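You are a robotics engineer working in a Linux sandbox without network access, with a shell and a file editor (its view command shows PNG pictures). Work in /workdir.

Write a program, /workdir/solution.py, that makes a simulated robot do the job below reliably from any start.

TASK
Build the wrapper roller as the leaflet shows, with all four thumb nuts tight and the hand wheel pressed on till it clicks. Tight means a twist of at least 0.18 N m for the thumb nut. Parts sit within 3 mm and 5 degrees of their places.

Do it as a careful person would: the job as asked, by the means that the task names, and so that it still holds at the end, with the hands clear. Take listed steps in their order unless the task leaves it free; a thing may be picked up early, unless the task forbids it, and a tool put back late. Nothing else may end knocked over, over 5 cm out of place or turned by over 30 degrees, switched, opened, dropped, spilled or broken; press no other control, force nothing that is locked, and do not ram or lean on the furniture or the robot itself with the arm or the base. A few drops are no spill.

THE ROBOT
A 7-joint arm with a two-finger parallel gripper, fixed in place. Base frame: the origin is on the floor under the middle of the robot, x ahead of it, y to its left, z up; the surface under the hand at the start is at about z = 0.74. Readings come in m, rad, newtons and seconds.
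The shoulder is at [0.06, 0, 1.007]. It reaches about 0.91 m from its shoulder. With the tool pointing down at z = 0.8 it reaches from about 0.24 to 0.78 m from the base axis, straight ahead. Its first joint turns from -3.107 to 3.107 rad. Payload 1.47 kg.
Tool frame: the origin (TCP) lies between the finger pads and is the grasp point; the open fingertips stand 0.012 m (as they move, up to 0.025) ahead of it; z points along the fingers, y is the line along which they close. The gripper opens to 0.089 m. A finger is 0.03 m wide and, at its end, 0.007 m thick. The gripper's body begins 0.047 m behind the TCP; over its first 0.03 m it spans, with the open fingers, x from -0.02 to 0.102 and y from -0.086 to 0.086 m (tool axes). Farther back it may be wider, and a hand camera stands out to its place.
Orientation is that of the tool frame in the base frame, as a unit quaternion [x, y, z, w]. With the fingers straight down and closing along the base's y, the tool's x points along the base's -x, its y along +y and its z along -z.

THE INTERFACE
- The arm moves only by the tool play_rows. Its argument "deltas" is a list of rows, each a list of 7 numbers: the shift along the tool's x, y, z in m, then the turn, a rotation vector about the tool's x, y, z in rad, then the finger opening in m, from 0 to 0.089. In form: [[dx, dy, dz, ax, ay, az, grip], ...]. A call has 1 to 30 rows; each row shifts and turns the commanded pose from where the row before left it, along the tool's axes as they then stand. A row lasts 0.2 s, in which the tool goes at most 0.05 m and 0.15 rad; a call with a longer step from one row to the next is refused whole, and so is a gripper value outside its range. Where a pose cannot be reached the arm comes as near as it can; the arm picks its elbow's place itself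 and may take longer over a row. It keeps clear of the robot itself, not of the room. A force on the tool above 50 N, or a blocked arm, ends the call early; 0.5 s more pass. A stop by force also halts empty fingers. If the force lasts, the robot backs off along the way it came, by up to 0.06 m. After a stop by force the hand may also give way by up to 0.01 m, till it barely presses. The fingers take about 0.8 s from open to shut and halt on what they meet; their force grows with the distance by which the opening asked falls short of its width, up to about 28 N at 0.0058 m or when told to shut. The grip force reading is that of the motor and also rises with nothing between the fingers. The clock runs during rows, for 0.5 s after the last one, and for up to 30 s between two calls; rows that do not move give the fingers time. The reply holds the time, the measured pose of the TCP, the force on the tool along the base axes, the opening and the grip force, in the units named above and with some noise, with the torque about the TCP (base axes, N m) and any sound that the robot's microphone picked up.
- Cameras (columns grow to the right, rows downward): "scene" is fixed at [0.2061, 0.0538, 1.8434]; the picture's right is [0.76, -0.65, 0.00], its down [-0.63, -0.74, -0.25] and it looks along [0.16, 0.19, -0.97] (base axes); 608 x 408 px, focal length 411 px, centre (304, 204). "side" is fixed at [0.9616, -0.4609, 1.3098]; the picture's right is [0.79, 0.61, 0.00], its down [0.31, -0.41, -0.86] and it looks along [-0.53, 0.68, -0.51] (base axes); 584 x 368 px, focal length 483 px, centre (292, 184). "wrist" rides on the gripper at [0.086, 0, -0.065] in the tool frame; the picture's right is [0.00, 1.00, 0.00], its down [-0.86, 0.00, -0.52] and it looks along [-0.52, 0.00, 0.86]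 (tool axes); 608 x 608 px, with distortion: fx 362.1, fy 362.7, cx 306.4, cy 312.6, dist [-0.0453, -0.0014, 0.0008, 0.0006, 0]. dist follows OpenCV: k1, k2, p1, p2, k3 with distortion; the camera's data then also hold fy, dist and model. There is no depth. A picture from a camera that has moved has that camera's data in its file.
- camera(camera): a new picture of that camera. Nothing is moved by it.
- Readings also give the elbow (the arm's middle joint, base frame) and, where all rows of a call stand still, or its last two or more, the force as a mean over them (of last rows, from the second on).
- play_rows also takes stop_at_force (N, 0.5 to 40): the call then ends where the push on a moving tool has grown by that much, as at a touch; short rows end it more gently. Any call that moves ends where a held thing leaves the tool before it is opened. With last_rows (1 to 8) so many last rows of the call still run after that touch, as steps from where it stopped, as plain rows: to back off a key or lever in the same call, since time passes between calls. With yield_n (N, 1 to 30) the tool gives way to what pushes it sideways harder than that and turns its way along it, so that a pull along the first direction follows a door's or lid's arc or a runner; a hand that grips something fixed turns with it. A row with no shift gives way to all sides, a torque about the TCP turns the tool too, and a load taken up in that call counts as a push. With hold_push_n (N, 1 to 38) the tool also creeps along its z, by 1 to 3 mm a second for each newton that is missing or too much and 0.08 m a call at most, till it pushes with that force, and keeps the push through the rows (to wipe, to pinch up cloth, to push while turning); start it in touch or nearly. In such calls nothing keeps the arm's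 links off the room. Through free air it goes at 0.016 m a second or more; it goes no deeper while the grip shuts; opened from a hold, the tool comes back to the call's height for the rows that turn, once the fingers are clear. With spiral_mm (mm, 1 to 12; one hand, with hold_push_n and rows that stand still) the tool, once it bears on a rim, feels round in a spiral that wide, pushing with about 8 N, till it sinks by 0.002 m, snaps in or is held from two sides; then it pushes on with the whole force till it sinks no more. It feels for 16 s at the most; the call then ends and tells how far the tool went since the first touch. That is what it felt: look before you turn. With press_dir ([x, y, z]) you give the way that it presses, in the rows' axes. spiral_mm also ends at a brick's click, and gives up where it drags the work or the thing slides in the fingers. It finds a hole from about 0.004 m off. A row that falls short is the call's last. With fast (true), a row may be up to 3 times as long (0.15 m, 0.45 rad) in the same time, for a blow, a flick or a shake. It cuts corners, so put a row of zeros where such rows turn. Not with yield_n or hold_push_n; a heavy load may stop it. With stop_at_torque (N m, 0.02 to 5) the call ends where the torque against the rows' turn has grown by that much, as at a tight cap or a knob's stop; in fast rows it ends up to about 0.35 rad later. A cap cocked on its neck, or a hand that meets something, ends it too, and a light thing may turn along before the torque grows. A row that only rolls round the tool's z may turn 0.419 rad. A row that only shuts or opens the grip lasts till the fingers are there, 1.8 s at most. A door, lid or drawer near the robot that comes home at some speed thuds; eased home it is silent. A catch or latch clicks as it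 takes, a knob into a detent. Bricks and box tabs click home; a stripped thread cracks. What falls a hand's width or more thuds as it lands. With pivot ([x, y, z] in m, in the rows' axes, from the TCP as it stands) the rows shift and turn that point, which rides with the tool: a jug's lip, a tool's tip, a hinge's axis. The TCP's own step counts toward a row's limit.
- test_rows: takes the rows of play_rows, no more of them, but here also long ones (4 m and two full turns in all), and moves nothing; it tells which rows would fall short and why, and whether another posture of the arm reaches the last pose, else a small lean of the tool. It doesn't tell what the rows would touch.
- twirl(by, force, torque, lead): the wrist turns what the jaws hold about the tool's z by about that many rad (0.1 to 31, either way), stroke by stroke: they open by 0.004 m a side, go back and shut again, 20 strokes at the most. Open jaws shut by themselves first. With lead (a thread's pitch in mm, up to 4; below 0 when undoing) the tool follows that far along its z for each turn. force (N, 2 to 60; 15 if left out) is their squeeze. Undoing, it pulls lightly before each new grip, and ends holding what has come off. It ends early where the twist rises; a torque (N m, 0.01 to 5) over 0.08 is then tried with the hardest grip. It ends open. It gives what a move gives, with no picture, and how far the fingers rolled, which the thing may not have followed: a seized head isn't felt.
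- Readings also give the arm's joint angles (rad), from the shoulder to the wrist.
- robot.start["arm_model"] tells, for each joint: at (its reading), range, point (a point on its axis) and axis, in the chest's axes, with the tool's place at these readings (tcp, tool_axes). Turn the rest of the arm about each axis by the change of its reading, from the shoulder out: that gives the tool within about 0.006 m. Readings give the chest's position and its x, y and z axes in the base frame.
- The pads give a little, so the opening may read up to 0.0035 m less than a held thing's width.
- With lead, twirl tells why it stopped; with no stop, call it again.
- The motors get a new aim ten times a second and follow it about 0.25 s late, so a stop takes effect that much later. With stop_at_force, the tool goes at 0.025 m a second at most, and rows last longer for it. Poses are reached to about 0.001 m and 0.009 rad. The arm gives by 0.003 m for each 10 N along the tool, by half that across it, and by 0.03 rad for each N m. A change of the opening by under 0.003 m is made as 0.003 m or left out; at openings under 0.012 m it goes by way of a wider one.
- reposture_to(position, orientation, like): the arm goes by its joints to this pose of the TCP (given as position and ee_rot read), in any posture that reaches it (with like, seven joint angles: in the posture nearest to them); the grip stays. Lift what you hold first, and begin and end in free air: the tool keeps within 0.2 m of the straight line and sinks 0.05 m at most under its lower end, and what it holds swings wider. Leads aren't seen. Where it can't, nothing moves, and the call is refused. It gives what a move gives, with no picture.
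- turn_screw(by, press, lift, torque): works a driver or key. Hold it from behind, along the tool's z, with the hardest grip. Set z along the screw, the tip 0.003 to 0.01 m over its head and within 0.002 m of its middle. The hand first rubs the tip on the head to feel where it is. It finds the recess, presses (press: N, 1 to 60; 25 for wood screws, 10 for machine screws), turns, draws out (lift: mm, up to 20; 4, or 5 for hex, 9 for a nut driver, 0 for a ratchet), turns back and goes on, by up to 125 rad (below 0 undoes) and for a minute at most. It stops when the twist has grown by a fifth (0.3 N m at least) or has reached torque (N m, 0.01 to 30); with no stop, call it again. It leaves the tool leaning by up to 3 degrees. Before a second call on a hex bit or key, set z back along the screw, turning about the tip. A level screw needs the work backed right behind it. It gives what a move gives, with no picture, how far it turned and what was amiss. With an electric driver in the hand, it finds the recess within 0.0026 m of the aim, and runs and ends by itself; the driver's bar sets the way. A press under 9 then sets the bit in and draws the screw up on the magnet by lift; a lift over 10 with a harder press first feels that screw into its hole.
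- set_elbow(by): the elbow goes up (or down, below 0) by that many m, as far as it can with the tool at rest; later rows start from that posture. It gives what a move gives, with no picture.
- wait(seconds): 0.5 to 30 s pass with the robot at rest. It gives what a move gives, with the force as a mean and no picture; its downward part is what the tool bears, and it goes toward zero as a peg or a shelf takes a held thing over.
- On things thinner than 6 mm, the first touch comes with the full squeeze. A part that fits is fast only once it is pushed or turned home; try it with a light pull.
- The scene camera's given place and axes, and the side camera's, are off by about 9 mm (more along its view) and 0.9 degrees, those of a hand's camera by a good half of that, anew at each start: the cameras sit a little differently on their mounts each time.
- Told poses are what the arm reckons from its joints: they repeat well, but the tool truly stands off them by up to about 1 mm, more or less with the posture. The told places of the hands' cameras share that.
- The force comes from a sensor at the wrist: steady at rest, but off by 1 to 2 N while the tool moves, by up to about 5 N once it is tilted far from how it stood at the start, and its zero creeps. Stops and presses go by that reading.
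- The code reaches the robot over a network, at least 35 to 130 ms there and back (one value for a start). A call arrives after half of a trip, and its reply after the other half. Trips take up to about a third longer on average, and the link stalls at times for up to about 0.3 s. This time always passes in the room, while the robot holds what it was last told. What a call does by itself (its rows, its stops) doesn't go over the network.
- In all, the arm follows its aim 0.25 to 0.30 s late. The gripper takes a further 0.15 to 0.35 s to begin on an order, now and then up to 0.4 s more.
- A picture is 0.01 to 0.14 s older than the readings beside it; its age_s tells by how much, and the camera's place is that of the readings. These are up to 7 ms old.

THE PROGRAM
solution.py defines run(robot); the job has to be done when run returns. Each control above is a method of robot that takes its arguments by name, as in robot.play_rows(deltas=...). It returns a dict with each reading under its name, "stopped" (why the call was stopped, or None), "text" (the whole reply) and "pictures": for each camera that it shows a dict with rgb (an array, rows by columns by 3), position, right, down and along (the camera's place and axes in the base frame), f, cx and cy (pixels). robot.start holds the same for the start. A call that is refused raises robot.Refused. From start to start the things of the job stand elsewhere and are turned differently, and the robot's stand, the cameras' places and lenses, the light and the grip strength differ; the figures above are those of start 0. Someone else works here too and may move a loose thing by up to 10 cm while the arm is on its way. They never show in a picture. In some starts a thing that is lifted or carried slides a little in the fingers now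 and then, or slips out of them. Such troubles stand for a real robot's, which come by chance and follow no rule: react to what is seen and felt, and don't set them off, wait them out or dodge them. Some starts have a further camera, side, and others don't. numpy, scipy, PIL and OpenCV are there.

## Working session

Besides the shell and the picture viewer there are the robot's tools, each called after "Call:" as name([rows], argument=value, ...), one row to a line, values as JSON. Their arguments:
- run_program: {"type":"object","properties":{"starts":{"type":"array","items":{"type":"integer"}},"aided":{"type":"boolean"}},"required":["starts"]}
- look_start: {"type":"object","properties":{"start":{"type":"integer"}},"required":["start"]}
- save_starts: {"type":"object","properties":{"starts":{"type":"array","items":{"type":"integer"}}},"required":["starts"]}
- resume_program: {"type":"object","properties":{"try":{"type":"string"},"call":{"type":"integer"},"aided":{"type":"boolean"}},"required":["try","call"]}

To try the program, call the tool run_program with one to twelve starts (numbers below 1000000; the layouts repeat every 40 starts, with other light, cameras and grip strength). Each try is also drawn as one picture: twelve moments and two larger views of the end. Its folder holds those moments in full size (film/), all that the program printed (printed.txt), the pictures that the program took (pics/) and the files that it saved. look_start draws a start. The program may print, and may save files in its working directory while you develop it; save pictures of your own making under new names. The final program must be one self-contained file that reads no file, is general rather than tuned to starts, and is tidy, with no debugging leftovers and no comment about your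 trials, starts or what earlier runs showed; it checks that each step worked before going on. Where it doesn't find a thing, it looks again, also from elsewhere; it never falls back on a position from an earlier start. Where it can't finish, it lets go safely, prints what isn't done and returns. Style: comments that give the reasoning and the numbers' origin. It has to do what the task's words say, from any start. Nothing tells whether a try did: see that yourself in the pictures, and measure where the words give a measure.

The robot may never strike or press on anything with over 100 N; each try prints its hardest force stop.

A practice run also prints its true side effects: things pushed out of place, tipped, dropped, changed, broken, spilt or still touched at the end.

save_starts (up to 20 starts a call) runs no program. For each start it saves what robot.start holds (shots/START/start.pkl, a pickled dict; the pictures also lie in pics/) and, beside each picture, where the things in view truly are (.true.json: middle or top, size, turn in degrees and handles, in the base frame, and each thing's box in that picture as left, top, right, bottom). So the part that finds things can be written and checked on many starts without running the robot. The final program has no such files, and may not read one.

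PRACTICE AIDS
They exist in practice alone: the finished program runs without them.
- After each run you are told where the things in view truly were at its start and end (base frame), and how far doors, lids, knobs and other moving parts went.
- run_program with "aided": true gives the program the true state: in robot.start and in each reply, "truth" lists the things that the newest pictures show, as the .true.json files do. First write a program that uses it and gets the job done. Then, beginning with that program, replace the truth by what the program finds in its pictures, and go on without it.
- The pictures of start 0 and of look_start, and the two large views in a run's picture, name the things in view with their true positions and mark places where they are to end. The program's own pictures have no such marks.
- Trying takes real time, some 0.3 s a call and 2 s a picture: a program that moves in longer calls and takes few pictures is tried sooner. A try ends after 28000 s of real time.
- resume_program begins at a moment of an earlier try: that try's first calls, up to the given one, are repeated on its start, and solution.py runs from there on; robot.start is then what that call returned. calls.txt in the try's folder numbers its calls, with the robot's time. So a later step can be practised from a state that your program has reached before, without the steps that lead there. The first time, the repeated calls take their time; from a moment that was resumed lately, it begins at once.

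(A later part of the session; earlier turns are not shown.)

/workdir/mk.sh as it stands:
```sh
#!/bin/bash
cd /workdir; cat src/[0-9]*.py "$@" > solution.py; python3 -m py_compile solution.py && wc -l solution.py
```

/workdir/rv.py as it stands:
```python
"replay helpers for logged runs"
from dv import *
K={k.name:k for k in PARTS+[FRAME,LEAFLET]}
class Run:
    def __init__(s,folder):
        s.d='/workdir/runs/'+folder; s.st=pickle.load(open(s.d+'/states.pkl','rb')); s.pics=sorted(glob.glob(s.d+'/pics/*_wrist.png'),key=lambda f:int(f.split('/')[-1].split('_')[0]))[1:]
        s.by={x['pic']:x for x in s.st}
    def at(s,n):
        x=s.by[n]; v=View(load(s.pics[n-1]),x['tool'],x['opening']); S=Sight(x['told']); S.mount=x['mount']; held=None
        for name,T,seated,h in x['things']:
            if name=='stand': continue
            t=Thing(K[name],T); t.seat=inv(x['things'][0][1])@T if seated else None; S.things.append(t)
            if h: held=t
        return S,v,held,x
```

```bash
cd /workdir && cat src/50_job.py; cat src/x_log.py; cat ev.py; cat rl.sh
```

```text
# --------------------------------------------------------------------------
# Building
# --------------------------------------------------------------------------

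TWIST = 0.26            # N m that a nut is twirled to; 0.18 are asked
TIGHT = 0.21            # N m that it must then be seen to bear: 0.18 and the sensor's noise


class Job(Scout):
    def __init__(self, robot):
        super().__init__(robot)
        self.placed = None      # the plan whose part was let go at the present seat

    def choose(self, kind, seat):
        """Best a part goes straight to its seat; else it is set down where
        it is handier; else a neighbour is cleared out of the way."""
        planner, things = self.planner, sorted(self.loose([kind]), key=lambda t: t.relays)
        plans = itertools.chain(
            (planner.direct(t, self.frame, seat, 1.5 if t.relays else 5) for t in things),
            (planner.relay(t, 5) for t in things),
            (planner.direct(t, self.frame, seat, 1.5) for t in things),
            (planner.relay(t, 1.5) for t in things),
            (planner.relay(t, 1.5, near) for near in (things[0].skin(), self.frame.skin())
             for t in self.loose() if t.kind is not kind and t.relays < 2 and cKDTree(near).query(t.middle())[0] < 90))
        plan = next(filter(None, plans), None)
        if not plan or plan.thing.relays > 6:
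            raise Unfinished(f'no {kind.name} can be taken')
        return plan

    def take(self, plan):
        """Looks at the part once more from 90 mm off, grips it and lifts it."""
        arm, thing = self.arm, plan.thing
        self.set_fingers(plan.hold.width + GAPE)
        expected = thing.middle()
        view = self.look(within_reach(plan.grasp() @ pose(z=-90)))
        support = self.sight.best_fit(thing, [view], [thing.pose], ON_TABLE)
        if support < 0.35 or norm(thing.middle() - expected) > 6:
            self.lose(thing)
            raise Setback(f'the {thing.kind.name} was not at its place')
        try:
            arm.move(plan.grasp() @ pose(z=-35), stop_at_force=8)
            arm.settle(plan.grasp() @ pose(z=-35))
            self.grip(plan)
        except Setback:
            self.planner.failures.append(plan.grasp())
            self.lose(thing)
            raise
        arm.move(shifted(arm.aim, 25 * UP), step=10)

    def grip(self, plan):
        self.arm.move(plan.grasp(), step=10, stop_at_force=6)
        self.arm.fingers(0)
        if abs(self.arm.opening - plan.hold.width) > min(4, 0.7 * plan.hold.width):
            raise Setback(f'the fingers missed the {plan.thing.kind.name}')
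        self.held, self.arm.load = plan, self.arm.opening

    def lower(self, goal, along, force, beyond=3):
        """Moves on till the touch; returns how far the tool stands short of the goal."""
        self.arm.feel(shifted(goal, beyond * along), step=5, stop_at_force=force)
        return (goal[:3, 3] - self.arm.pose[:3, 3]) @ along

    def release(self, gape):
        width, self.arm.load, self.held = self.arm.load, 0, None
        self.arm.fingers(width + gape)

    def set_down(self, plan):
        self.held, thing = plan, plan.thing
        self.see_load(self.look(within_reach(shifted(plan.release(), 30 * UP))))
        self.lower(plan.release(), -UP, 4)
        self.release(GAPE)
        thing.pose, thing.stand, thing.unsure = plan.goal, None, True
        thing.relays += 1
        self.arm.move(self.arm.aim @ pose(z=-35), step=15)

    def insert(self, plan):
        """Lines the part up over its seat, by two looks at it and the frame together."""
        arm, kind = self.arm, plan.thing.kind
        entry, boxes = self.frame.pose[:3, :3] @ kind.entry, hand_boxes(plan.hold.width + 1)
        plan.tries += 1
        self.go(within_reach(shifted(plan.release(), entry + 25 * UP)))
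        for _ in range(2):
            view = self.look()
            self.see_frame([view])
            if self.see_load(view) < 0.33 or not self.planner.built(plan.thing).merit(
                    [shifted(plan.release(), plan.early * UP), shifted(plan.release(), entry)], boxes, 2):
                raise Setback(f'the {kind.name} has slid too far in the fingers')
            arm.move(shifted(plan.release(), entry), step=10, stop_at_force=6)
        arm.settle(shifted(plan.release(), entry))
        self.push_home(plan)

    def push_home(self, plan):
        """Where the part catches on a rim, a spiral finds the way in."""
        arm, kind = self.arm, plan.thing.kind
        along = -self.frame.pose[:3, :3] @ kind.entry / norm(kind.entry)
        goal, arm.heard = shifted(plan.release(), plan.early * UP), ''
        for force in (12, 16, 20) if kind is WHEEL else (8, 8, 10):
            short = self.lower(goal, along, force, force / 2 if kind is WHEEL else 0 if plan.early else 3)
            if short >= kind.slack and 'snap' not in arm.heard:
                arm.spiral(along)
                short = (goal - arm.pose)[:3, 3] @ along
            if 'snap' in arm.heard if kind is WHEEL else short < kind.slack:
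                break
        else:
            # What does not come out again under a light pull is let go and looked at.
            if arm.feel(shifted(arm.aim, (short + plan.early - norm(kind.entry)) * along), step=3, stop_at_force=8):
                raise Setback(f'the {kind.name} did not go home')
        # Less room is left beside the feed table than beside the others.
        self.release(3.5 if kind is FEED else 6)
        self.place(plan)
        arm.move(shifted(arm.aim, (40 if kind is WHEEL else kind.entry[2] + 12) * UP), step=15)

    def place(self, plan):
        self.placed, plan.thing.seat, plan.thing.pose = plan, plan.goal, self.frame.pose @ plan.goal

    def push_again(self, plan):
        """Grips a part that stands proud of its seat, high enough to bring it all the way home."""
        plan.in_hand = plan.as_taken = inv(shifted(plan.grasp(), plan.early * UP)) @ plan.thing.pose
        plan.early = 0
        self.set_fingers(plan.hold.width + 6)
        self.go(shifted(plan.grasp(), 45 * UP))
        self.grip(plan)
        self.placed = plan.thing.seat = None
        self.push_home(plan)

    def over_stud(self, nut, tips, heading):
        return downward(apply(self.frame.pose, [*nut.seat[:2, 3], tips + tip_length(26)]), heading)

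    def tighten(self, nut):
        """Twirls the nut down, two turns at a time. The fingertips stay 2 mm over
        the yoke's block, which leaves them 4 mm of the nut at the end."""
        arm, tips, heading = self.arm, 139.8, azimuth_of(nut.middle()) + np.pi
        self.set_fingers(38)
        self.go(self.over_stud(nut, 160, heading))
        for _ in range(9):
            arm.fingers(max(arm.grip, 38))
            arm.move(*arc(polar(arm.aim), polar(self.over_stud(nut, tips, heading))), step=10)
            arm.settle(self.over_stud(nut, tips, heading))
            stop = arm.twirl(4 * np.pi, TWIST)
            if 'nothing' in stop:
                tips -= 1.5
            elif stop:
                nut.seat[2, 3], nut.tight = NUT_DOWN, self.is_tight(nut)
                if nut.tight:
                    return arm.move(shifted(arm.aim, 35 * UP), step=15)
                tips += 0.7
        raise Setback('a thumb nut did not come tight')

    def is_tight(self, nut):
        """Measures the twist with a deep grip, for which there is room beside the
        yoke's block as long as the fingers close within 13 degrees of the rollers' axis."""
        arm = self.arm
        heading = min(yaw_of(self.frame.pose) + np.radians([103, 283]),
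                      key=lambda h: abs(polar(self.over_stud(nut, 142, h))[5] + 0.2))
        arm.fingers(38)
        arm.move(*arc(polar(arm.aim), polar(self.over_stud(nut, 142, heading))))
        arm.settle(self.over_stud(nut, 142, heading))
        arm.move(self.over_stud(nut, 133.5, heading), step=5, stop_at_force=5)
        zero = arm.reply['ft_torque'][2]
        arm.fingers(0)
        for _ in range(10):
            arm.move(arm.aim @ spin([0, 0, 0.045]))
            arm.rest()
            tight = arm.reply['ft_torque'][2] - zero > TIGHT
            if tight:
                break
        arm.fingers(38)
        arm.move(shifted(arm.aim, 9 * UP), step=5)
        return tight

    def draw_frame_in(self):
        """Hooks the fingertips behind the plate and slides the frame within reach."""
        arm, frame = self.arm, self.frame
        hook, pull = self.planner.pull(frame)
        swept = np.vstack([frame.skin() + share * pull for share in (0, 0.5, 1)])
        for thing in self.loose():
            plan = patch(swept).depth(thing.skin()).max() > -10 and self.planner.relay(thing, 1.5, swept)
            if plan and thing.relays < 2:
                self.take(plan)
                return self.set_down(plan)
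        self.set_fingers(HOOK_OPENING)
        self.see_frame([self.look(within_reach(shifted(hook, 90 * UP)))])
        hook, pull = self.planner.pull(frame)
        arm.move(shifted(hook, 25 * UP), stop_at_force=8)
        arm.settle(shifted(hook, 25 * UP))
        arm.move(hook, step=5, stop_at_force=5)
        # The stretched arm gives by 10 mm and rides up on the plate, so strokes are short.
        way, stroke = pull / norm(pull), min(norm(pull), 16)
        arm.feel(shifted(hook, (17 + 1.3 * stroke) * way), step=3, stop_at_force=35)
        frame.pose = shifted(frame.pose, stroke * way)
        arm.move(shifted(arm.aim, -18 * way + 6 * UP), step=5)
        arm.move(shifted(arm.aim, 90 * UP), step=15)
        self.see_frame([self.look()])

    def back_off(self):
        """After a setback: notes a loss, and gets the hand into free air."""
        arm, plan = self.arm, self.held
        if plan and not arm.load:
            self.held, thing = None, plan.follow(arm.pose)
            if plan.frame and norm((arm.pose - plan.release())[:2, 3]) < 10:
                self.place(plan)
            else:
                self.lose(thing)
        elif not plan:
            arm.fingers(max(arm.grip, arm.opening + 6))
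        if arm.pose[2, 3] < TABLE + 200:
            arm.feel(within_reach(shifted(arm.aim, 40 * UP)), step=10)

    def advance(self, kind, seat):
        """Does what a step needs next, as things stand; True once it is seen to be done."""
        if self.held:
            if self.held.frame and self.held.tries < 2:
                self.insert(self.held)
            else:
                self.planner.failures.append(self.held.release())
                self.set_down(self.planner.put_away(self.held))
        elif self.placed:
            thing = self.placed.thing
            offset = self.inspect(thing)
            if offset is None:
                self.placed = None
                self.lose(thing)
            elif kind is NUT and not (thing.tight and offset < IN_PLACE):
                self.tighten(thing)
            elif offset >= IN_PLACE:
                self.push_again(self.placed)
            else:
                self.placed = None
                return True
        elif self.lost_at is not None or not self.loose([kind]):
            self.search(kind)
        elif any(t.unsure for t in self.loose([kind])):
            self.examine(next(t for t in self.loose([kind]) if t.unsure))
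        elif reach_to_nuts(self.frame.pose) < SPARE_REACH and self.planner.pull(self.frame):
            self.draw_frame_in()
        else:
            plan = self.choose(kind, seat)
            self.take(plan)
            if not plan.frame:
                self.set_down(plan)
        return False

    def build_in(self, kind, seat):
        troubled = False
        for _ in range(40):
            try:
                if troubled:
                    troubled = False
                    self.back_off()
                if self.advance(kind, seat):
                    return
            except (Setback, self.robot.Refused) as setback:
                print(f'Setback: {setback}')
                troubled = True
        raise Unfinished(f'the {kind.name} could not be built in')

    def withdraw(self):
        """Sets down what the hand still holds, and takes the hand clear."""
        with contextlib.suppress(Setback, Unfinished, self.robot.Refused):
            if self.held and self.arm.load:
                self.set_down(self.planner.put_away(self.held))
        self.arm.load = 0
        self.arm.feel(within_reach(shifted(self.arm.aim, 60 * UP)))


def run(robot):
    job, undone = Job(robot), list(STEPS)
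    try:
        job.survey()
        while undone:
            job.build_in(*undone[0])
            undone.pop(0)
        print('The wrapper roller is built.')
    except (Setback, Unfinished, robot.Refused) as reason:
        print(f"Stopped: {reason}. Not done: {', '.join(kind.name for kind, _ in undone)}.")
    job.withdraw()


import time as _time, pickle as _pickle, traceback as _tb
_log=open('log.txt','w'); _S=dict(job=None,pic=0,truth=None,n=0,fits=[]); _print=print
def _w(*a):
    j=_S['job']; _print('t%4.0f c%3d'%(j.arm.reply['time'],_S['n']) if j else '',*a,file=_log,flush=True)
def print(*a): _w('PRINT',*a); _print(*a)
def _v(T): return '[%.1f %.1f %.1f | %.1f %.1f %.1f]'%(*T[:3,3],*np.degrees(rotvec(T)))
def _u(t): return '%s(%.0f %.0f %.0f up %.2f %.2f %.2f)'%(t.kind.name[:5],*t.middle(),*t.pose[2,:3])
def _rel(T):
    j=_S['job']; return inv(j.frame.pose)@T if j.frame else T
def _state(r):
    F=_rel(rigid(np.eye(3)))
    ex=[l.replace('the force on the tool changed by as much as was asked','TOUCH').split('; the commanded')[0] for l in r['text'].split('\n') if not l.startswith(('time','position','ee_rot','wrist_force','mean force','ft_torque','opening','grasp_force','joint','elbow','chest','truth'))]
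    return '%s F%s T%s o%.1f q7 %.1f %s'%(np.round(apply(F,1e3*np.array(r['position'])),1).tolist(),np.round(F[:3,:3]@r['wrist_force'],1).tolist(),np.round(F[:3,:3]@r['ft_torque'],2).tolist(),1e3*r['opening'],r['joint angles'][6],' | '.join(ex))
def _wrap(cls,name,before=None,after=None):
    f=getattr(cls,name)
    def g(self,*a,**k):
        c=before(self,*a,**k) if before else None
        r=f(self,*a,**k)
        if after: after(self,r,c,*a,**k)
        return r
    setattr(cls,name,g)
class _Robot:
    def __init__(s,r): s.r=r; s.start=r.start; s.Refused=r.Refused
    def __getattr__(s,n):
        def g(**k):
            r=getattr(s.r,n)(**k); _S['n']+=1
            if n=='camera': _S['pic']+=1; _S['truth']=r.get('truth')
            elif r['stopped'] or 'heard' in r['text'] or n=='twirl': _w('    stop',_state(r))
            elif n=='wait' and _S.get('tq') is not None: _S['tq'].append(r['ft_torque'][2])
            return r
        return g
def _init(s,r,c,robot): _S['job']=s
_wrap(Job,'__init__',after=_init)
_wrap(Arm,'fingers',after=lambda s,r,c,o:o==0 and _w('    shut',_state(s.reply)))
def _sv(s,r,c):
    _w('survey: frame',_v(s.frame.pose),'mount',_v(inv(s.sight.told_mount)@s.sight.mount),'strangers',len(s.planner.strangers),'lacking',[k.name for k in PARTS if s.lacking(k)],'leaflet',any(t.kind is LEAFLET for t in s.sight.things))
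_wrap(Job,'survey',after=_sv)
_states=[]
def _look(s,r,c,*a):
    _states.append(dict(pic=_S['pic'],tool=r.tool,opening=s.arm.opening,mount=s.sight.mount,told=s.sight.told_mount,truth=_S['truth'],call=_S['n'],strangers=s.planner.strangers if _S['pic']<22 else None,
        things=[(t.kind.name,t.pose,t.seat is not None,bool(s.held and s.held.thing is t)) for t in s.sight.things]))
_wrap(Job,'look',after=_look)
_wrap(Sight,'best_fit',after=lambda s,r,c,*a,**k:_S['fits'].append(r))
def _f(n): return ' '.join('%.2f'%x for x in _S['fits'][-n:])
def _true(t,T=None,R=None):
    c=apply(t.pose if T is None else T,t.shape.middle); o=[(norm(1e3*np.array(k['centre'])-c),k) for k in _S['truth'] or [] if t.kind.name.split()[-1] in k['name']]
    if not o or min(x[0] for x in o)>200: return ''
    k=min(o,key=lambda x:x[0])[1]; return 'true %s'%np.round((_rel(np.eye(4))[:3,:3] if R is None else R)@(1e3*np.array(k['centre'])-c),1).tolist()
_wrap(Job,'see_frame',before=lambda s,v:s.frame.pose,after=lambda s,r,c,v:_w('    frame p%d'%_S['pic'],_v(inv(c)@s.frame.pose),_f(1)))
def _sl(s,r,c,v):
    p=s.held; A=pose(*p.hold.point); _w('    load  p%d'%_S['pic'],_v(inv(A)@p.in_hand@inv(p.as_taken)@A),'%.2f %.2f'%(_S['fits'][-1],r),'o%.1f'%s.arm.opening,_true(p.thing,v.tool@p.as_taken,v.tool[:3,:3].T))
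_wrap(Job,'see_load',after=_sl)
_wrap(Job,'take',before=lambda s,p:_w('TAKE',_u(p.thing),'final' if p.frame else 'RELAY','hold w%.0f c%.1f lean %.0f'%(p.hold.width,p.hold.cost,np.degrees(np.arccos(-p.grasp()[2,2].clip(-1,1))))))
_wrap(Job,'grip',before=lambda s,p:_w('    aim   p%d'%_S['pic'],_f(1),_true(p.thing)))
_wrap(Job,'lower',after=lambda s,r,c,*a:_w('    short %.1f'%r))
_wrap(Job,'lose',before=lambda s,t:_w('LOSE',_u(t),'p%d'%_S['pic'],_f(1),_true(t)))
_wrap(Job,'take_stock',before=lambda s,*a:list(s.sight.things),after=lambda s,r,c,*a:_w('STOCK p%d gone'%_S['pic'],[_u(t) for t in c if t not in s.sight.things],'unsure',[_u(t)+_true(t) for t in s.loose() if t.unsure]))
_wrap(Job,'examine',after=lambda s,r,c,t:_w('EXAMINE p%d'%_S['pic'],_u(t),'%.2f'%max(_S['fits'][-1:]),_true(t)))
_wrap(Job,'inspect',before=lambda s,t:_S['pic'],after=lambda s,r,c,t:_w('INSPECT p%d'%_S['pic'],t.kind.name[:5],'n%d'%(_S['pic']-c),'off',r if r is None else round(r,1),_f(2),_true(t)))
def _t0(s,n): _S['tq']=[]
def _t1(s,r,c,n): _w('    torque',np.round(_S['tq'],2).tolist(),r); _S['tq']=None
_wrap(Job,'is_tight',before=_t0,after=_t1)
for _n in ('draw_frame_in','push_again','set_down'): _wrap(Job,_n,before=lambda s,*a,_n=_n:_w(_n.upper()))
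_run=run
def run(robot):
    t0=_time.process_time()
    try: _run(_Robot(robot))
    except Exception: _w(_tb.format_exc()); _print('CRASH',_tb.format_exc()[-300:])
    _w('END cpu %.0f'%(_time.process_time()-t0)); _pickle.dump(_states,open('states.pkl','wb'))
import sys,re,glob
for a in sys.argv[1:]:
  for f in sorted(glob.glob('/workdir/runs/%s*/log.txt'%a),key=lambda f:int(re.search(r'start(\d+)',f).group(1))):
    k=None; n=0; out=[]; last=None; held=False
    for l in open(f):
        m=re.search(r'TAKE (\w+)',l)
        if m: k=m.group(1); n+=1; held=False; last=None
        if 'shut' in l: held=True
        if 'left the tool' in l and held and ' o0.' in l: out.append('DROP %s#%d row%s'%(k,n,re.search(r'row (\d+)',l).group(1)))
        m=re.search(r'load +p\d+ \[(\S+) (\S+) (\S+) \| \S+ (\S+) \S+\] (\S+) (\S+)',l)
        if m and (float(m.group(1))**2+float(m.group(3))**2>6 or abs(float(m.group(4)))>4) and last is None: last=1; out.append('slide %s#%d x%s z%s r%s (%s %s)'%(k,n,*m.group(1,3,4,5,6)))
        m=re.search(r'PRINT (.*)',l)
        if m and 'slipped' not in l and 'is built' not in l: out.append('%s#%d:'%(k,n)+m.group(1).replace('Setback: ','').replace('the ','')[:34])
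        if 'PUSH_AGAIN' in l or 'Traceback' in l: out.append(l.split()[-1])
        m=re.search(r'^t *(\d+) .*END',l)
        if m: out.append('t'+m.group(1))
    print(f.split('/')[-2][4:],'; '.join(out)[:420])
#!/bin/bash
# short story of a run: rl.sh folder [from-pattern]
for d in /workdir/runs/$1*; do echo "== ${d##*/}"; sed -n "/${2:-STEP drive}/,\$p" $d/log.txt | grep 'TAKE\|EXAM\|PRINT\|STOCK\|AGAIN\|Error' | grep -v 'slipped' | sed -E 's/^t *[0-9]+ c *[0-9]+ //; s/-0\.00/0/g; s/0\.00/0/g; s/1\.00/1/g; s/ up 0 0 1//g; s/ final hold w[0-9]+ c[0-3]\.[0-9] lean [0-9]+//; s/TAKE ([a-z]+) ?\([^)]*\)$/+\1/; s/ gone \[\]//; s/PRINT (Setback: )?//; s/unsure //; s/EXAMINE/EX/; s/hold //' | tr -d "'" | tr '\n' ';' | cut -c1-${W:-2500}; echo; done
```

```bash
cd /workdir && ./mk.sh src/x_log.py && ls runs | tail -40 | tr '\n' ' '
```

```text
1933 solution.py
020_start18 020_start19 021_start0 021_start1 022_start2 022_start3 022_start4 022_start5 022_start6 022_start7 023_start0 023_start1 023_start17 023_start9 024_start17 025_start17 026_start1 026_start2 026_start3 026_start4 026_start5 026_start57 026_start7 026_start8 027_start1 027_start40 027_start46 027_start49 027_start50 027_start51 027_start52 027_start7 028_start46 028_start49 028_start53 028_start54 029_start46 029_start49 029_start53 029_start54 
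```

Call:
run_program(starts=[53,55,56,57,58,59,49,87])

```text
start 53: the program ran to its end; ended at 2232 s after 1108 calls; force stops 0; side effects: none; picture: runs/030_start53/film.png
truly, at the start (base frame, m): red roller frame middle [0.623, 0.273, 0.809], turned -46.0 degrees; brass bearing middle [0.303, 0.475, 0.749], turned 159.0 degrees; brass bearing middle [0.39, 0.363, 0.749], turned 151.0 degrees; white bearing middle [0.221, 0.327, 0.755], turned 57.0 degrees; white bearing middle [0.475, 0.198, 0.755], turned 101.0 degrees; black bearing middle [0.33, 0.316, 0.754], turned -99.0 degrees; black bearing middle [0.204, 0.414, 0.754], turned 171.0 degrees; drive roller middle [0.417, 0.489, 0.761], turned -40.0 degrees; upper roller middle [0.448, 0.542, 0.761], turned -40.0 degrees; steel yoke middle [0.629, 0.11, 0.75], turned -117.0 degrees; steel yoke middle [0.538, 0.091, 0.75], turned -5.0 degrees; feed table middle [0.766, 0.022, 0.777], turned -68.0 degrees; teal gear guard middle [0.803, 0.152, 0.79], turned 104.0 degrees; thumb nut middle [0.716, -0.084, 0.749], turned 1.0 degrees; thumb nut middle [0.489, 0.267, 0.749], turned 40.0 degrees; thumb nut middle [0.693, 0.121, 0.749], turned 67.0 degrees
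truly, at the end (base frame, m): red roller frame middle [0.622, 0.272, 0.809], turned -46.0 degrees; brass bearing middle [0.564, 0.321, 0.789], turned 134.0 degrees; brass bearing middle [0.682, 0.198, 0.789], turned 134.0 degrees; white bearing middle [0.682, 0.198, 0.813], turned -46.0 degrees; white bearing middle [0.564, 0.32, 0.813], turned 134.0 degrees; black bearing middle [0.682, 0.198, 0.843], turned -46.0 degrees; black bearing middle [0.564, 0.321, 0.843], turned 134.0 degrees; drive roller middle [0.627, 0.255, 0.797], turned -137.0 degrees; upper roller middle [0.619, 0.262, 0.828], turned -116.0 degrees; steel yoke middle [0.565, 0.32, 0.868], turned -46.0 degrees; steel yoke middle [0.683, 0.198, 0.868], turned -46.0 degrees; feed table middle [0.66, 0.295, 0.791], turned -46.0 degrees; teal gear guard middle [0.544, 0.34, 0.804], turned -46.0 degrees; thumb nut middle [0.702, 0.218, 0.875], turned 5.0 degrees; thumb nut middle [0.544, 0.301, 0.875], turned 180.0 degrees; thumb nut middle [0.584, 0.34, 0.875], turned 144.0 degrees
The wrapper roller is built.

start 55: the program ran to its end; ended at 2443 s after 1261 calls; force stops 0; side effects: none; picture: runs/030_start55/film.png
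truly, at the start (base frame, m): red roller frame middle [0.579, 0.296, 0.809], turned -45.0 degrees; brass bearing middle [0.272, 0.28, 0.749], turned -47.0 degrees; brass bearing middle [0.213, 0.449, 0.749], turned -174.0 degrees; white bearing middle [0.461, 0.19, 0.755], turned -7.0 degrees; white bearing middle [0.272, 0.354, 0.755], turned 89.0 degrees; black bearing middle [0.233, 0.317, 0.754], turned 1.0 degrees; black bearing middle [0.449, 0.088, 0.754], turned 50.0 degrees; drive roller middle [0.359, 0.492, 0.761], turned -46.0 degrees; upper roller middle [0.394, 0.542, 0.761], turned -46.0 degrees; steel yoke middle [0.583, 0.446, 0.75], turned 32.0 degrees; steel yoke middle [0.352, 0.304, 0.75], turned 18.0 degrees; feed table middle [0.765, 0.169, 0.777], turned -7.0 degrees; teal gear guard middle [0.833, 0.06, 0.79], turned -80.0 degrees; thumb nut middle [0.379, 0.381, 0.749], turned 164.0 degrees; thumb nut middle [0.597, 0.027, 0.749], turned 106.0 degrees; thumb nut middle [0.666, 0.356, 0.749], turned 54.0 degrees
truly, at the end (base frame, m): red roller frame middle [0.579, 0.295, 0.809], turned -45.0 degrees; brass bearing middle [0.519, 0.343, 0.789], turned -45.0 degrees; brass bearing middle [0.639, 0.222, 0.789], turned 135.0 degrees; white bearing middle [0.639, 0.222, 0.813], turned -45.0 degrees; white bearing middle [0.519, 0.343, 0.813], turned 135.0 degrees; black bearing middle [0.52, 0.343, 0.843], turned -45.0 degrees; black bearing middle [0.639, 0.222, 0.843], turned 135.0 degrees; drive roller middle [0.584, 0.278, 0.797], turned -136.0 degrees; upper roller middle [0.576, 0.285, 0.828], turned -119.0 degrees; steel yoke middle [0.52, 0.342, 0.868], turned -45.0 degrees; steel yoke middle [0.64, 0.221, 0.868], turned -45.0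 degrees; feed table middle [0.617, 0.319, 0.791], turned -45.0 degrees; teal gear guard middle [0.5, 0.363, 0.804], turned -46.0 degrees; thumb nut middle [0.62, 0.202, 0.875], turned 129.0 degrees; thumb nut middle [0.5, 0.323, 0.875], turned 117.0 degrees; thumb nut middle [0.659, 0.242, 0.875], turned 23.0 degrees
Setback: the fingers missed the white bearing
The wrapper roller is built.

start 56: the program ran to its end; ended at 2222 s after 1069 calls; force stops 0; side effects: none; picture: runs/030_start56/film.png
truly, at the start (base frame, m): red roller frame middle [0.531, -0.155, 0.809], turned -94.0 degrees; brass bearing middle [0.322, -0.048, 0.749], turned -151.0 degrees; brass bearing middle [0.402, 0.095, 0.749], turned -171.0 degrees; white bearing middle [0.395, 0.165, 0.755], turned -106.0 degrees; white bearing middle [0.388, 0.0, 0.755], turned -175.0 degrees; black bearing middle [0.328, -0.295, 0.754], turned -8.0 degrees; black bearing middle [0.726, 0.081, 0.754], turned 6.0 degrees; drive roller middle [0.488, 0.132, 0.761], turned -90.0 degrees; upper roller middle [0.548, 0.144, 0.761], turned -90.0 degrees; steel yoke middle [0.371, -0.121, 0.75], turned -1.0 degrees; steel yoke middle [0.327, 0.039, 0.75], turned 1.0 degrees; feed table middle [0.552, -0.432, 0.777], turned 115.0 degrees; teal gear guard middle [0.358, -0.382, 0.79], turned 8.0 degrees; thumb nut middle [0.304, -0.442, 0.749], turned 43.0 degrees; thumb nut middle [0.375, -0.211, 0.749], turned -17.0 degrees; thumb nut middle [0.449, -0.338, 0.749], turned -91.0 degrees
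truly, at the end (base frame, m): red roller frame middle [0.529, -0.149, 0.809], turned -93.0 degrees; brass bearing middle [0.515, -0.244, 0.789], turned -93.0 degrees; brass bearing middle [0.524, -0.074, 0.789], turned 87.0 degrees; white bearing middle [0.524, -0.074, 0.813], turned -93.0 degrees; white bearing middle [0.515, -0.244, 0.813], turned -93.0 degrees; black bearing middle [0.524, -0.074, 0.843], turned 87.0 degrees; black bearing middle [0.515, -0.244, 0.843], turned -93.0 degrees; drive roller middle [0.519, -0.165, 0.797], turned -3.0 degrees; upper roller middle [0.52, -0.155, 0.828], turned -89.0 degrees; steel yoke middle [0.524, -0.075, 0.868], turned 87.0 degrees; steel yoke middle [0.515, -0.245, 0.868], turned -93.0 degrees; feed table middle [0.572, -0.161, 0.791], turned 87.0 degrees; teal gear guard middle [0.526, -0.046, 0.804], turned -93.0 degrees; thumb nut middle [0.544, -0.245, 0.875], turned 67.0 degrees; thumb nut middle [0.496, -0.073, 0.875], turned -1.0 degrees; thumb nut middle [0.552, -0.075, 0.875], turned -46.0 degrees
The wrapper roller is built.

start 57: the program ran to its end; ended at 943 s after 551 calls; force stops 0; side effects: none; picture: runs/030_start57/film.png
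truly, at the start (base frame, m): red roller frame middle [0.662, 0.334, 0.809], turned -43.0 degrees; brass bearing middle [0.241, 0.51, 0.749], turned -18.0 degrees; brass bearing middle [0.225, 0.439, 0.749], turned -158.0 degrees; white bearing middle [0.364, 0.439, 0.755], turned -43.0 degrees; white bearing middle [0.427, 0.392, 0.755], turned -134.0 degrees; black bearing middle [0.325, 0.339, 0.754], turned -158.0 degrees; black bearing middle [0.489, 0.316, 0.754], turned 46.0 degrees; drive roller middle [0.427, 0.554, 0.761], turned -52.0 degrees; upper roller middle [0.468, 0.599, 0.761], turned -52.0 degrees; steel yoke middle [0.273, 0.391, 0.75], turned -26.0 degrees; steel yoke middle [0.617, 0.028, 0.75], turned -109.0 degrees; feed table middle [0.87, 0.121, 0.777], turned -119.0 degrees; teal gear guard middle [0.585, 0.197, 0.79], turned -95.0 degrees; thumb nut middle [0.752, 0.153, 0.749], turned 65.0 degrees; thumb nut middle [0.521, 0.12, 0.749], turned -11.0 degrees; thumb nut middle [0.476, 0.241, 0.749], turned -167.0 degrees
truly, at the end (base frame, m): red roller frame middle [0.628, 0.3, 0.809], turned -42.0 degrees; brass bearing middle [0.692, 0.229, 0.789], turned -42.0 degrees; brass bearing middle [0.566, 0.344, 0.789], turned 137.0 degrees; white bearing middle [0.566, 0.344, 0.813], turned -42.0 degrees; white bearing middle [0.472, 0.342, 0.75], turned -177.0 degrees; black bearing middle [0.325, 0.339, 0.754], turned -158.0 degrees; black bearing middle [0.415, 0.298, 0.754], turned 137.0 degrees; drive roller middle [0.635, 0.281, 0.797], turned 47.0 degrees; upper roller middle [0.468, 0.599, 0.761], turned -127.0 degrees; steel yoke middle [0.273, 0.391, 0.75], turned -26.0 degrees; steel yoke middle [0.617, 0.028, 0.75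], turned -109.0 degrees; feed table middle [0.87, 0.121, 0.777], turned -119.0 degrees; teal gear guard middle [0.585, 0.197, 0.79], turned -95.0 degrees; thumb nut middle [0.752, 0.153, 0.749], turned 65.0 degrees; thumb nut middle [0.521, 0.12, 0.749], turned -11.0 degrees; thumb nut middle [0.476, 0.241, 0.749], turned -167.0 degrees
Setback: a part slipped out of the fingers
Setback: the brass bearing was not at its place
Setback: a part slipped out of the fingers
Stopped: no white bearing was found. Not done: white bearing, upper roller, black bearing, black bearing, gear guard, yoke, yoke, thumb nut, thumb nut, thumb nut, thumb nut, feed table, hand wheel.

start 58: the program ran to its end; ended at 2530 s after 1276 calls; force stops 0; side effects: none; picture: runs/030_start58/film.png
truly, at the start (base frame, m): red roller frame middle [0.541, 0.381, 0.809], turned 110.0 degrees; brass bearing middle [0.175, 0.649, 0.749], turned -173.0 degrees; brass bearing middle [0.263, 0.381, 0.749], turned -22.0 degrees; white bearing middle [0.177, 0.502, 0.755], turned 50.0 degrees; white bearing middle [0.334, 0.524, 0.755], turned 142.0 degrees; black bearing middle [0.304, 0.306, 0.754], turned 64.0 degrees; black bearing middle [0.395, 0.218, 0.754], turned 150.0 degrees; drive roller middle [0.345, 0.631, 0.761], turned -37.0 degrees; upper roller middle [0.372, 0.685, 0.761], turned -37.0 degrees; steel yoke middle [0.24, 0.569, 0.75], turned -22.0 degrees; steel yoke middle [0.133, 0.569, 0.75], turned -132.0 degrees; feed table middle [0.73, 0.088, 0.777], turned 138.0 degrees; teal gear guard middle [0.402, 0.303, 0.79], turned -144.0 degrees; thumb nut middle [0.297, 0.445, 0.749], turned 123.0 degrees; thumb nut middle [0.598, 0.023, 0.749],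 turned 98.0 degrees; thumb nut middle [0.549, 0.061, 0.749], turned 179.0 degrees
truly, at the end (base frame, m): red roller frame middle [0.542, 0.381, 0.809], turned 110.0 degrees; brass bearing middle [0.575, 0.313, 0.789], turned 109.0 degrees; brass bearing middle [0.518, 0.474, 0.789], turned -71.0 degrees; white bearing middle [0.575, 0.313, 0.813], turned -71.0 degrees; white bearing middle [0.518, 0.474, 0.813], turned 109.0 degrees; black bearing middle [0.518, 0.474, 0.843], turned -71.0 degrees; black bearing middle [0.575, 0.314, 0.843], turned -70.0 degrees; drive roller middle [0.545, 0.399, 0.797], turned 19.0 degrees; upper roller middle [0.548, 0.391, 0.828], turned -168.0 degrees; steel yoke middle [0.574, 0.313, 0.868], turned -71.0 degrees; steel yoke middle [0.519, 0.474, 0.868], turned -71.0 degrees; feed table middle [0.497, 0.376, 0.791], turned -70.0 degrees; teal gear guard middle [0.585, 0.287, 0.804], turned 109.0 degrees; thumb nut middle [0.548, 0.304, 0.875], turned 47.0 degrees; thumb nut middle [0.544, 0.483, 0.875], turned 90.0 degrees; thumb nut middle [0.492, 0.464, 0.875], turned 104.0 degrees
Setback: the fingers missed the yoke
Setback: a part slipped out of the fingers
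The wrapper roller is built.

start 59: the program ran to its end; ended at 2181 s after 1107 calls; force stops 0; side effects: none; picture: runs/030_start59/film.png
truly, at the start (base frame, m): red roller frame middle [0.465, 0.317, 0.809], turned -55.0 degrees; brass bearing middle [0.231, 0.347, 0.749], turned 80.0 degrees; brass bearing middle [0.04, 0.615, 0.749], turned -68.0 degrees; white bearing middle [0.08, 0.491, 0.755], turned 65.0 degrees; white bearing middle [0.147, 0.415, 0.755], turned -138.0 degrees; black bearing middle [0.327, 0.292, 0.754], turned -148.0 degrees; black bearing middle [0.346, 0.669, 0.754], turned 95.0 degrees; drive roller middle [0.264, 0.496, 0.761], turned -49.0 degrees; upper roller middle [0.302, 0.543, 0.761], turned -49.0 degrees; steel yoke middle [0.433, 0.115, 0.75], turned -46.0 degrees; steel yoke middle [0.291, 0.189, 0.75], turned 5.0 degrees; feed table middle [0.77, 0.25, 0.777], turned -153.0 degrees; teal gear guard middle [0.589, 0.17, 0.79], turned 25.0 degrees; thumb nut middle [0.518, 0.439, 0.749], turned 60.0 degrees; thumb nut middle [0.35, 0.224, 0.749], turned -16.0 degrees; thumb nut middle [0.553, 0.004, 0.749], turned 114.0 degrees
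truly, at the end (base frame, m): red roller frame middle [0.465, 0.317, 0.809], turned -55.0 degrees; brass bearing middle [0.512, 0.234, 0.789], turned 125.0 degrees; brass bearing middle [0.415, 0.374, 0.789], turned -55.0 degrees; white bearing middle [0.415, 0.374, 0.813], turned 125.0 degrees; white bearing middle [0.512, 0.234, 0.813], turned 125.0 degrees; black bearing middle [0.512, 0.235, 0.843], turned 125.0 degrees; black bearing middle [0.415, 0.374, 0.843], turned -55.0 degrees; drive roller middle [0.467, 0.299, 0.797], turned 35.0 degrees; upper roller middle [0.46, 0.308, 0.828], turned -145.0 degrees; steel yoke middle [0.512, 0.233, 0.868], turned -55.0 degrees; steel yoke middle [0.416, 0.373, 0.868], turned -55.0 degrees; feed table middle [0.506, 0.334, 0.791], turned -55.0 degrees; teal gear guard middle [0.399, 0.397, 0.804], turned -55.0 degrees; thumb nut middle [0.438, 0.39, 0.875], turned 169.0 degrees; thumb nut middle [0.489, 0.218, 0.875], turned -64.0 degrees; thumb nut middle [0.392, 0.358, 0.875], turned 108.0 degrees
The wrapper roller is built.

start 49: the program ran to its end; ended at 2359 s after 1185 calls; force stops 0; side effects: none; picture: runs/030_start49/film.png
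truly, at the start (base frame, m): red roller frame middle [0.576, 0.384, 0.809], turned 136.0 degrees; brass bearing middle [0.433, 0.371, 0.749], turned 154.0 degrees; brass bearing middle [0.279, 0.517, 0.749], turned 121.0 degrees; white bearing middle [0.16, 0.654, 0.755], turned -90.0 degrees; white bearing middle [0.344, 0.499, 0.755], turned 123.0 degrees; black bearing middle [0.492, 0.539, 0.754], turned -155.0 degrees; black bearing middle [0.328, 0.364, 0.754], turned 170.0 degrees; drive roller middle [0.297, 0.648, 0.761], turned -43.0 degrees; upper roller middle [0.331, 0.699, 0.761], turned -43.0 degrees; steel yoke middle [0.148, 0.724, 0.75], turned -59.0 degrees; steel yoke middle [0.251, 0.454, 0.75], turned 73.0 degrees; feed table middle [0.792, 0.204, 0.777], turned 19.0 degrees; teal gear guard middle [0.373, 0.259, 0.79], turned -121.0 degrees; thumb nut middle [0.511, 0.191, 0.749], turned 111.0 degrees; thumb nut middle [0.442, 0.59, 0.749], turned -10.0 degrees; thumb nut middle [0.423, 0.531, 0.749], turned 52.0 degrees
truly, at the end (base frame, m): red roller frame middle [0.575, 0.384, 0.809], turned 136.0 degrees; brass bearing middle [0.512, 0.455, 0.789], turned -43.0 degrees; brass bearing middle [0.636, 0.338, 0.789], turned 137.0 degrees; white bearing middle [0.636, 0.338, 0.813], turned -43.0 degrees; white bearing middle [0.512, 0.455, 0.813], turned 137.0 degrees; black bearing middle [0.636, 0.338, 0.843], turned 137.0 degrees; black bearing middle [0.512, 0.456, 0.843], turned 137.0 degrees; drive roller middle [0.569, 0.401, 0.797], turned -133.0 degrees; upper roller middle [0.576, 0.395, 0.828], turned 146.0 degrees; steel yoke middle [0.635, 0.338, 0.868], turned -44.0 degrees; steel yoke middle [0.512, 0.456, 0.868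], turned 136.0 degrees; feed table middle [0.538, 0.359, 0.791], turned -44.0 degrees; teal gear guard middle [0.655, 0.318, 0.804], turned 136.0 degrees; thumb nut middle [0.616, 0.318, 0.875], turned 103.0 degrees; thumb nut middle [0.493, 0.435, 0.875], turned -97.0 degrees; thumb nut middle [0.655, 0.358, 0.875], turned 10.0 degrees
The wrapper roller is built.

start 87: the program ran to its end; ended at 2168 s after 1088 calls; force stops 0; side effects: none; picture: runs/030_start87/film.png
truly, at the start (base frame, m): red roller frame middle [0.508, 0.296, 0.809], turned -45.0 degrees; brass bearing middle [0.189, 0.296, 0.749], turned -19.0 degrees; brass bearing middle [0.334, 0.288, 0.749], turned -46.0 degrees; white bearing middle [0.28, 0.301, 0.755], turned -61.0 degrees; white bearing middle [0.161, 0.401, 0.755], turned 101.0 degrees; black bearing middle [0.084, 0.492, 0.754], turned 71.0 degrees; black bearing middle [0.262, 0.44, 0.754], turned -160.0 degrees; drive roller middle [0.329, 0.515, 0.761], turned -34.0 degrees; upper roller middle [0.354, 0.571, 0.761], turned -34.0 degrees; steel yoke middle [0.041, 0.432, 0.75], turned 80.0 degrees; steel yoke middle [0.668, 0.281, 0.75], turned -123.0 degrees; feed table middle [0.52, 0.076, 0.777], turned -135.0 degrees; teal gear guard middle [0.471, 0.167, 0.79], turned -111.0 degrees; thumb nut middle [0.27, 0.222, 0.749], turned 75.0 degrees; thumb nut middle [0.559, -0.019, 0.749], turned -123.0 degrees; thumb nut middle [0.402, 0.121, 0.749], turned -142.0 degrees
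truly, at the end (base frame, m): red roller frame middle [0.508, 0.296, 0.809], turned -45.0 degrees; brass bearing middle [0.449, 0.343, 0.789], turned -45.0 degrees; brass bearing middle [0.569, 0.222, 0.789], turned -45.0 degrees; white bearing middle [0.568, 0.223, 0.813], turned -45.0 degrees; white bearing middle [0.449, 0.343, 0.813], turned 135.0 degrees; black bearing middle [0.568, 0.223, 0.843], turned 135.0 degrees; black bearing middle [0.449, 0.343, 0.843], turned 135.0 degrees; drive roller middle [0.513, 0.278, 0.797], turned -150.0 degrees; upper roller middle [0.505, 0.286, 0.828], turned -46.0 degrees; steel yoke middle [0.449, 0.344, 0.868], turned -45.0 degrees; steel yoke middle [0.57, 0.222, 0.868], turned -45.0 degrees; feed table middle [0.546, 0.32, 0.791], turned 135.0 degrees; teal gear guard middle [0.429, 0.362, 0.804], turned -45.0 degrees; thumb nut middle [0.589, 0.242, 0.875], turned 26.0 degrees; thumb nut middle [0.429, 0.323, 0.875], turned -89.0 degrees; thumb nut middle [0.549, 0.203, 0.875], turned -141.0 degrees
Setback: the fingers missed the thumb nut
The wrapper roller is built.
```

```bash
cd /workdir && python3 ev.py 030; grep -n 'TAKE\|EXAM\|PRINT\|STOCK\|LOSE\|left the\|DRAW\|survey' runs/030_start57/log.txt | cut -c1-330; ls runs/030_start57 runs/030_start57/pics | tail -30 | tr '\n' ' '
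```

```text
start49 slide gear#9 x1.6 z13.0 r-2.6 (0.32 0.81); slide yoke#10 x2.5 z0.3 r2.5 (0.39 0.63); slide thumb#14 x1.6 z-1.1 r4.5 (0.53 0.69); slide thumb#15 x1.1 z-1.0 r4.3 (0.55 0.73); t2359
start53 slide thumb#16 x0.3 z-1.3 r-6.3 (0.47 0.67); t2232
start55 white#4:fingers missed white bearing; t2442
start56 slide white#4 x-0.5 z4.5 r0.2 (0.32 0.71); t2222
start57 DROP brass#2 row1; brass#2:brass bearing was not at its place; DROP white#7 row9; white#7:Stopped: no white bearing was foun; t943
start58 slide white#4 x1.0 z3.1 r-0.2 (0.41 0.65); yoke#10:fingers missed yoke; slide thumb#13 x-0.2 z-1.3 r4.7 (0.49 0.65); DROP thumb#16 row10; t2530
start59 slide white#5 x0.3 z2.9 r0.5 (0.42 0.75); t2181
start87 slide black#8 x0.6 z4.0 r-0.0 (0.27 0.73); slide gear#9 x-0.9 z4.1 r-0.5 (0.61 0.80); thumb#15:fingers missed thumb nut; t2168
1:t  95 c 72 survey: frame [664.7 320.7 740.0 | -0.0 0.0 -43.3] mount [-2.5 -2.8 6.7 | -0.1 -0.2 -0.4] strangers 1500 lacking [] leaflet True
2:t  95 c 72 DRAW_FRAME_IN
3:t  95 c 72 TAKE black(490 316 754 up 0.00 0.00 1.00) RELAY hold w21 c0.0 lean 0
10:t 153 c 90 DRAW_FRAME_IN
13:t 181 c110 DRAW_FRAME_IN
16:t 205 c129 DRAW_FRAME_IN
19:t 222 c141 TAKE brass(241 509 749 up 0.00 0.00 1.00) final hold w21 c0.0 lean 0
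22:t 244 c159     stop [-435.4, -102.3, 58.9] F[0.4, 0.4, -0.2] T[-0.04, 0.07, 0.0] o0.0 q7 0.1 stopped in row 1: the held thing left the tool
23:t 245 c159 PRINT Setback: a part slipped out of the fingers
24:t 245 c159 LOSE brass(242 510 778 up -0.00 -0.00 1.00) p25 0.71 
25:t 270 c179 STOCK p29 gone [] unsure ['black(416 297 754 up 0.00 0.00 1.00)', 'brass(242 510 749 up -0.00 -0.00 1.00)']
26:t 315 c201 LOSE brass(242 511 756 up -0.00 1.00 -0.00) p34 0.01 
27:t 315 c201 PRINT Setback: the brass bearing was not at its place
28:t 375 c222 STOCK p38 gone [] unsure ['black(416 297 754 up 0.00 0.00 1.00)', 'brass(315 452 749 up 0.00 -0.00 1.00)']
29:t 419 c244 EXAMINE p43 brass(316 452 749 up -0.00 -0.00 1.00) 0.71 
30:t 419 c244 TAKE brass(226 439 749 up -0.00 0.00 1.00) final hold w21 c0.0 lean 0
40:t 491 c287 TAKE brass(316 452 749 up -0.00 -0.00 1.00) final hold w21 c0.0 lean 0
52:t 560 c332 TAKE drive(428 554 761 up -0.00 0.00 1.00) final hold w30 c0.0 lean 4
64:t 630 c374 TAKE white(365 439 756 up 0.00 0.00 1.00) final hold w21 c0.0 lean 0
74:t 688 c412 TAKE white(428 392 756 up -0.00 0.00 1.00) final hold w21 c0.0 lean 0
77:t 710 c430     stop [-105.5, -15.7, 201.7] F[-0.4, 0.2, 0.5] T[0.01, -0.06, -0.01] o0.0 q7 -1.1 heard: thud | stopped in row 9: the held thing left the tool
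78:t 712 c430 PRINT Setback: a part slipped out of the fingers
79:t 712 c430 LOSE white(541 347 923 up -0.01 0.00 1.00) p60 0.78 
80:t 733 c448 STOCK p64 gone [] unsure ['black(415 299 754 up 0.00 0.00 1.00)']
81:t 822 c497 STOCK p75 gone [] unsure ['black(415 298 754 up 0.00 0.00 1.00)']
82:t 912 c548 STOCK p86 gone [] unsure ['black(415 298 754 up 0.00 0.00 1.00)']
83:t 912 c548 PRINT Stopped: no white bearing was found. Not done: white bearing, upper roller, black bearing, black bearing, gear guard, yoke, yoke, thumb nut, thumb nut, thumb nut, thumb nut, feed table, hand wheel.
530_wrist.json 530_wrist.png 536_wrist.json 536_wrist.png 540_wrist.json 540_wrist.png 545_wrist.json 545_wrist.png 550_wrist.json 550_wrist.png 554_wrist.json 554_wrist.png 559_wrist.json 559_wrist.png 563_wrist.json 563_wrist.png 568_wrist.json 568_wrist.png 573_wrist.json 573_wrist.png 578_wrist.json 578_wrist.png 583_wrist.json 583_wrist.png 589_wrist.json 589_wrist.png 594_wrist.json 594_wrist.png 599_wrist.json 599_wrist.png 
```

```bash
cd /workdir && cat t14.py; cat t13.py; cat base.py | head -60; cat mont.py
```

```text
"any-pose search offline: mode:run:kind:first:last[:x:y]"
from rv import *
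ims=[]
for a in sys.argv[2:]:
    mode,run,name,p0,p1,*c=a.split(':'); r=Run(run); got=[r.at(n) for n in range(int(p0),int(p1)+1)]; S=got[-1][0]; V=[g[1] for g in got]; t0=time.time()
    kind=next(k for k in PARTS if k.name.startswith(name))
    if mode=='e':
        t=next(t for t in S.things if t.kind is kind and t.seat is None); s0=S.support(t,V); s=S.fit_anyhow(t,V,[t.pose],120)
    else:
        c=np.array([*map(float,c),740]); S.things=[t for t in S.things if not(t.kind is kind and t.seat is None and norm(t.middle()-c)<150)]
        print('blobs',np.round(S.blobs(kind,V,c,230)).tolist(),'%.0fs'%(time.time()-t0)); s0=0; t=S.find_leaning(kind,V,c,230)
        if not t: print(a,'none'); continue
        s=S.support(t,V)
    print(a,'%.2f>%.2f'%(s0,s),t.middle().round(),'up',t.pose[2,:3].round(2),'%.0fs'%(time.time()-t0),flush=True)
    ims+=[overlay(S,v,[t],300,pad=30,r=10) for v in V[:2]]
while len(ims)%6: ims.append(ims[0]*0)
cv2.imwrite(sys.argv[1],np.vstack([np.hstack(ims[i:i+6]) for i in range(0,len(ims),6)]))
"overlay of a loose kind in logged pictures: run kind pics..."
from rv import *
ims=[]
for a in sys.argv[1:]:
    run,kind,ns=a.split(':'); r=Run(run)
    for n in ns.split(','):
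        S,v,h,x=r.at(int(n)); ims.append(overlay(S,v,[t for t in S.things if t.kind.name.startswith(kind)],330,pad=50,r=10))
while len(ims)%4: ims.append(ims[0]*0)
cv2.imwrite('v/a.png',np.vstack([np.hstack(ims[i:i+4]) for i in range(0,len(ims),4)]))
import numpy as np, cv2, json, pickle
from scipy.spatial.transform import Rotation as Rot
Z=np.array([0,0,1.])
def unit(v): v=np.array(v,float); return v/np.linalg.norm(v)
def down(yaw,tilt=0):
    "tool down; camera looks toward heading yaw; tilt>0 swings fingers toward the heading"
    h=np.array([np.cos(yaw),np.sin(yaw),0]); R=np.stack([-h,np.cross(Z,h),-Z],1)
    return R@Rot.from_rotvec([0,-tilt,0]).as_matrix()
CAM=np.array([0.086,0,-0.065]); ALONG=np.array([-0.5167,0,0.8561])
class Arm:
    def __init__(s,robot):
        s.r=robot; s.last=robot.start; s.grip=0.089; s.n=0
    @property
    def p(s): return np.array(s.last['position'])
    @property
    def R(s): return Rot.from_quat(s.last['ee_rot']).as_matrix()
    def rows(s,p,R,step=0.045,turn=0.14):
        p0,R0=s.p,s.R; rv=Rot.from_matrix(R0.T@R).as_rotvec()
        n=int(max(1,np.ceil(np.linalg.norm(p-p0)/step),np.ceil(np.linalg.norm(rv)/turn)))
        out=[]
        for i in range(n):
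            Ri=R0@Rot.from_rotvec(rv*i/n).as_matrix()
            out.append([*(Ri.T@(p-p0)/n),*(rv/n),s.grip])
        return [[float(x) for x in r] for r in out]
    def go(s,p,R=None,step=0.045,turn=0.14,**kw):
        R=s.R if R is None else R
        rows=s.rows(np.array(p,float),R,step,turn)
        for i in range(0,len(rows),30):
            s.last=s.r.play_rows(deltas=rows[i:i+30],**kw)
            if s.last['stopped']: print('STOP',s.last['stopped']); break
        return s.last
    def fingers(s,g):
        s.grip=g; s.last=s.r.play_rows(deltas=[[0,0,0,0,0,0,g]]); return s.last
    def shot(s,cam='wrist'):
        r=s.r.camera(camera=cam); return r['pictures'][cam]
    def view(s,target,dist,R):
        p=np.array(target)-R@(CAM+ALONG*dist); s.go(p,R); print(np.round(p,4),s.p,s.last['joint angles']); return s.shot()
    def fk(s,q):
        m=s.r.start['arm_model']; R=np.eye(3); t=np.zeros(3); ax=[]; pt=[]
        for a,p,d in zip(np.array(m['axis']),np.array(m['point']),q-np.array(m['at'])):
            ax.append(R@a); pt.append(R@p+t)
            Q=Rot.from_rotvec(unit(a)*d).as_matrix(); t=t+R@(p-Q@p); R=R@Q
        p=R@m['tcp']+t; ax=np.array(ax)
        J=np.vstack([np.cross(ax,p-np.array(pt)).T,ax.T])
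        return p+s.r.start['chest position'],R@np.array(m['tool_axes']).T,J
    def ik(s,p,R):
        lim=np.array(s.r.start['arm_model']['range'])
        az=np.arctan2(p[1],p[0]-.06); head=np.arctan2(-R[1,0],-R[0,0])
        q=np.array([az,0.2,0,1.4,0,1.2,(az-head)%(2*np.pi)-np.pi])
        for it in range(60):
            pp,RR,J=s.fk(q); e=np.r_[p-pp,Rot.from_matrix(R@RR.T).as_rotvec()]
            J=np.vstack([J,[0,0,1,0,0,0,0]]); e=np.r_[e,-q[2]]
            dq=np.linalg.solve(J.T@J+1e-4*np.eye(7),J.T@e); q=q+dq*min(1,0.3/max(1e-9,abs(dq).max()))
            q[:6]=np.clip(q[:6],lim[:6,0]+.03,lim[:6,1]-.03)
            if abs(e).max()<1e-4: break
        q[6]=(q[6]+np.pi)%(2*np.pi)-np.pi
        return q if abs(e).max()<1e-3 and abs(q[6])<3.0 else None
    def jump(s,p,R):
        q=s.ik(np.array(p),R)
        if q is None: return False
import sys, cv2, numpy as np
def montage(files, out, cols=2, scale=1.0, crop=None, label=True):
    ims=[]
    for f in files:
        im=cv2.imread(f) if isinstance(f,str) else f
        if im is None: continue
        if crop: im=im[crop[1]:crop[3],crop[0]:crop[2]]
        im=cv2.resize(im,None,fx=scale,fy=scale,interpolation=cv2.INTER_CUBIC if scale>1 else cv2.INTER_AREA)
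        if label and isinstance(f,str): cv2.putText(im,'/'.join(f.split('/')[-3:]).replace('pics/','').replace('.png',''),(3,14),0,0.45,(0,255,255),1)
        ims.append(im)
    h=max(i.shape[0] for i in ims); w=max(i.shape[1] for i in ims)
    rows=(len(ims)+cols-1)//cols
    M=np.zeros((rows*h,cols*w,3),np.uint8)
    for k,i in enumerate(ims):
        M[k//cols*h:k//cols*h+i.shape[0],k%cols*w:k%cols*w+i.shape[1]]=i
    cv2.imwrite(out,M)
if __name__=='__main__':
    out,cols,scale=sys.argv[1],int(sys.argv[2]),float(sys.argv[3])
    a=sys.argv[4:]; crop=None
    if a[0].startswith('c='): crop=[int(x) for x in a[0][2:].split(',')]; a=a[1:]
    montage(a,out,cols,scale,crop)
```

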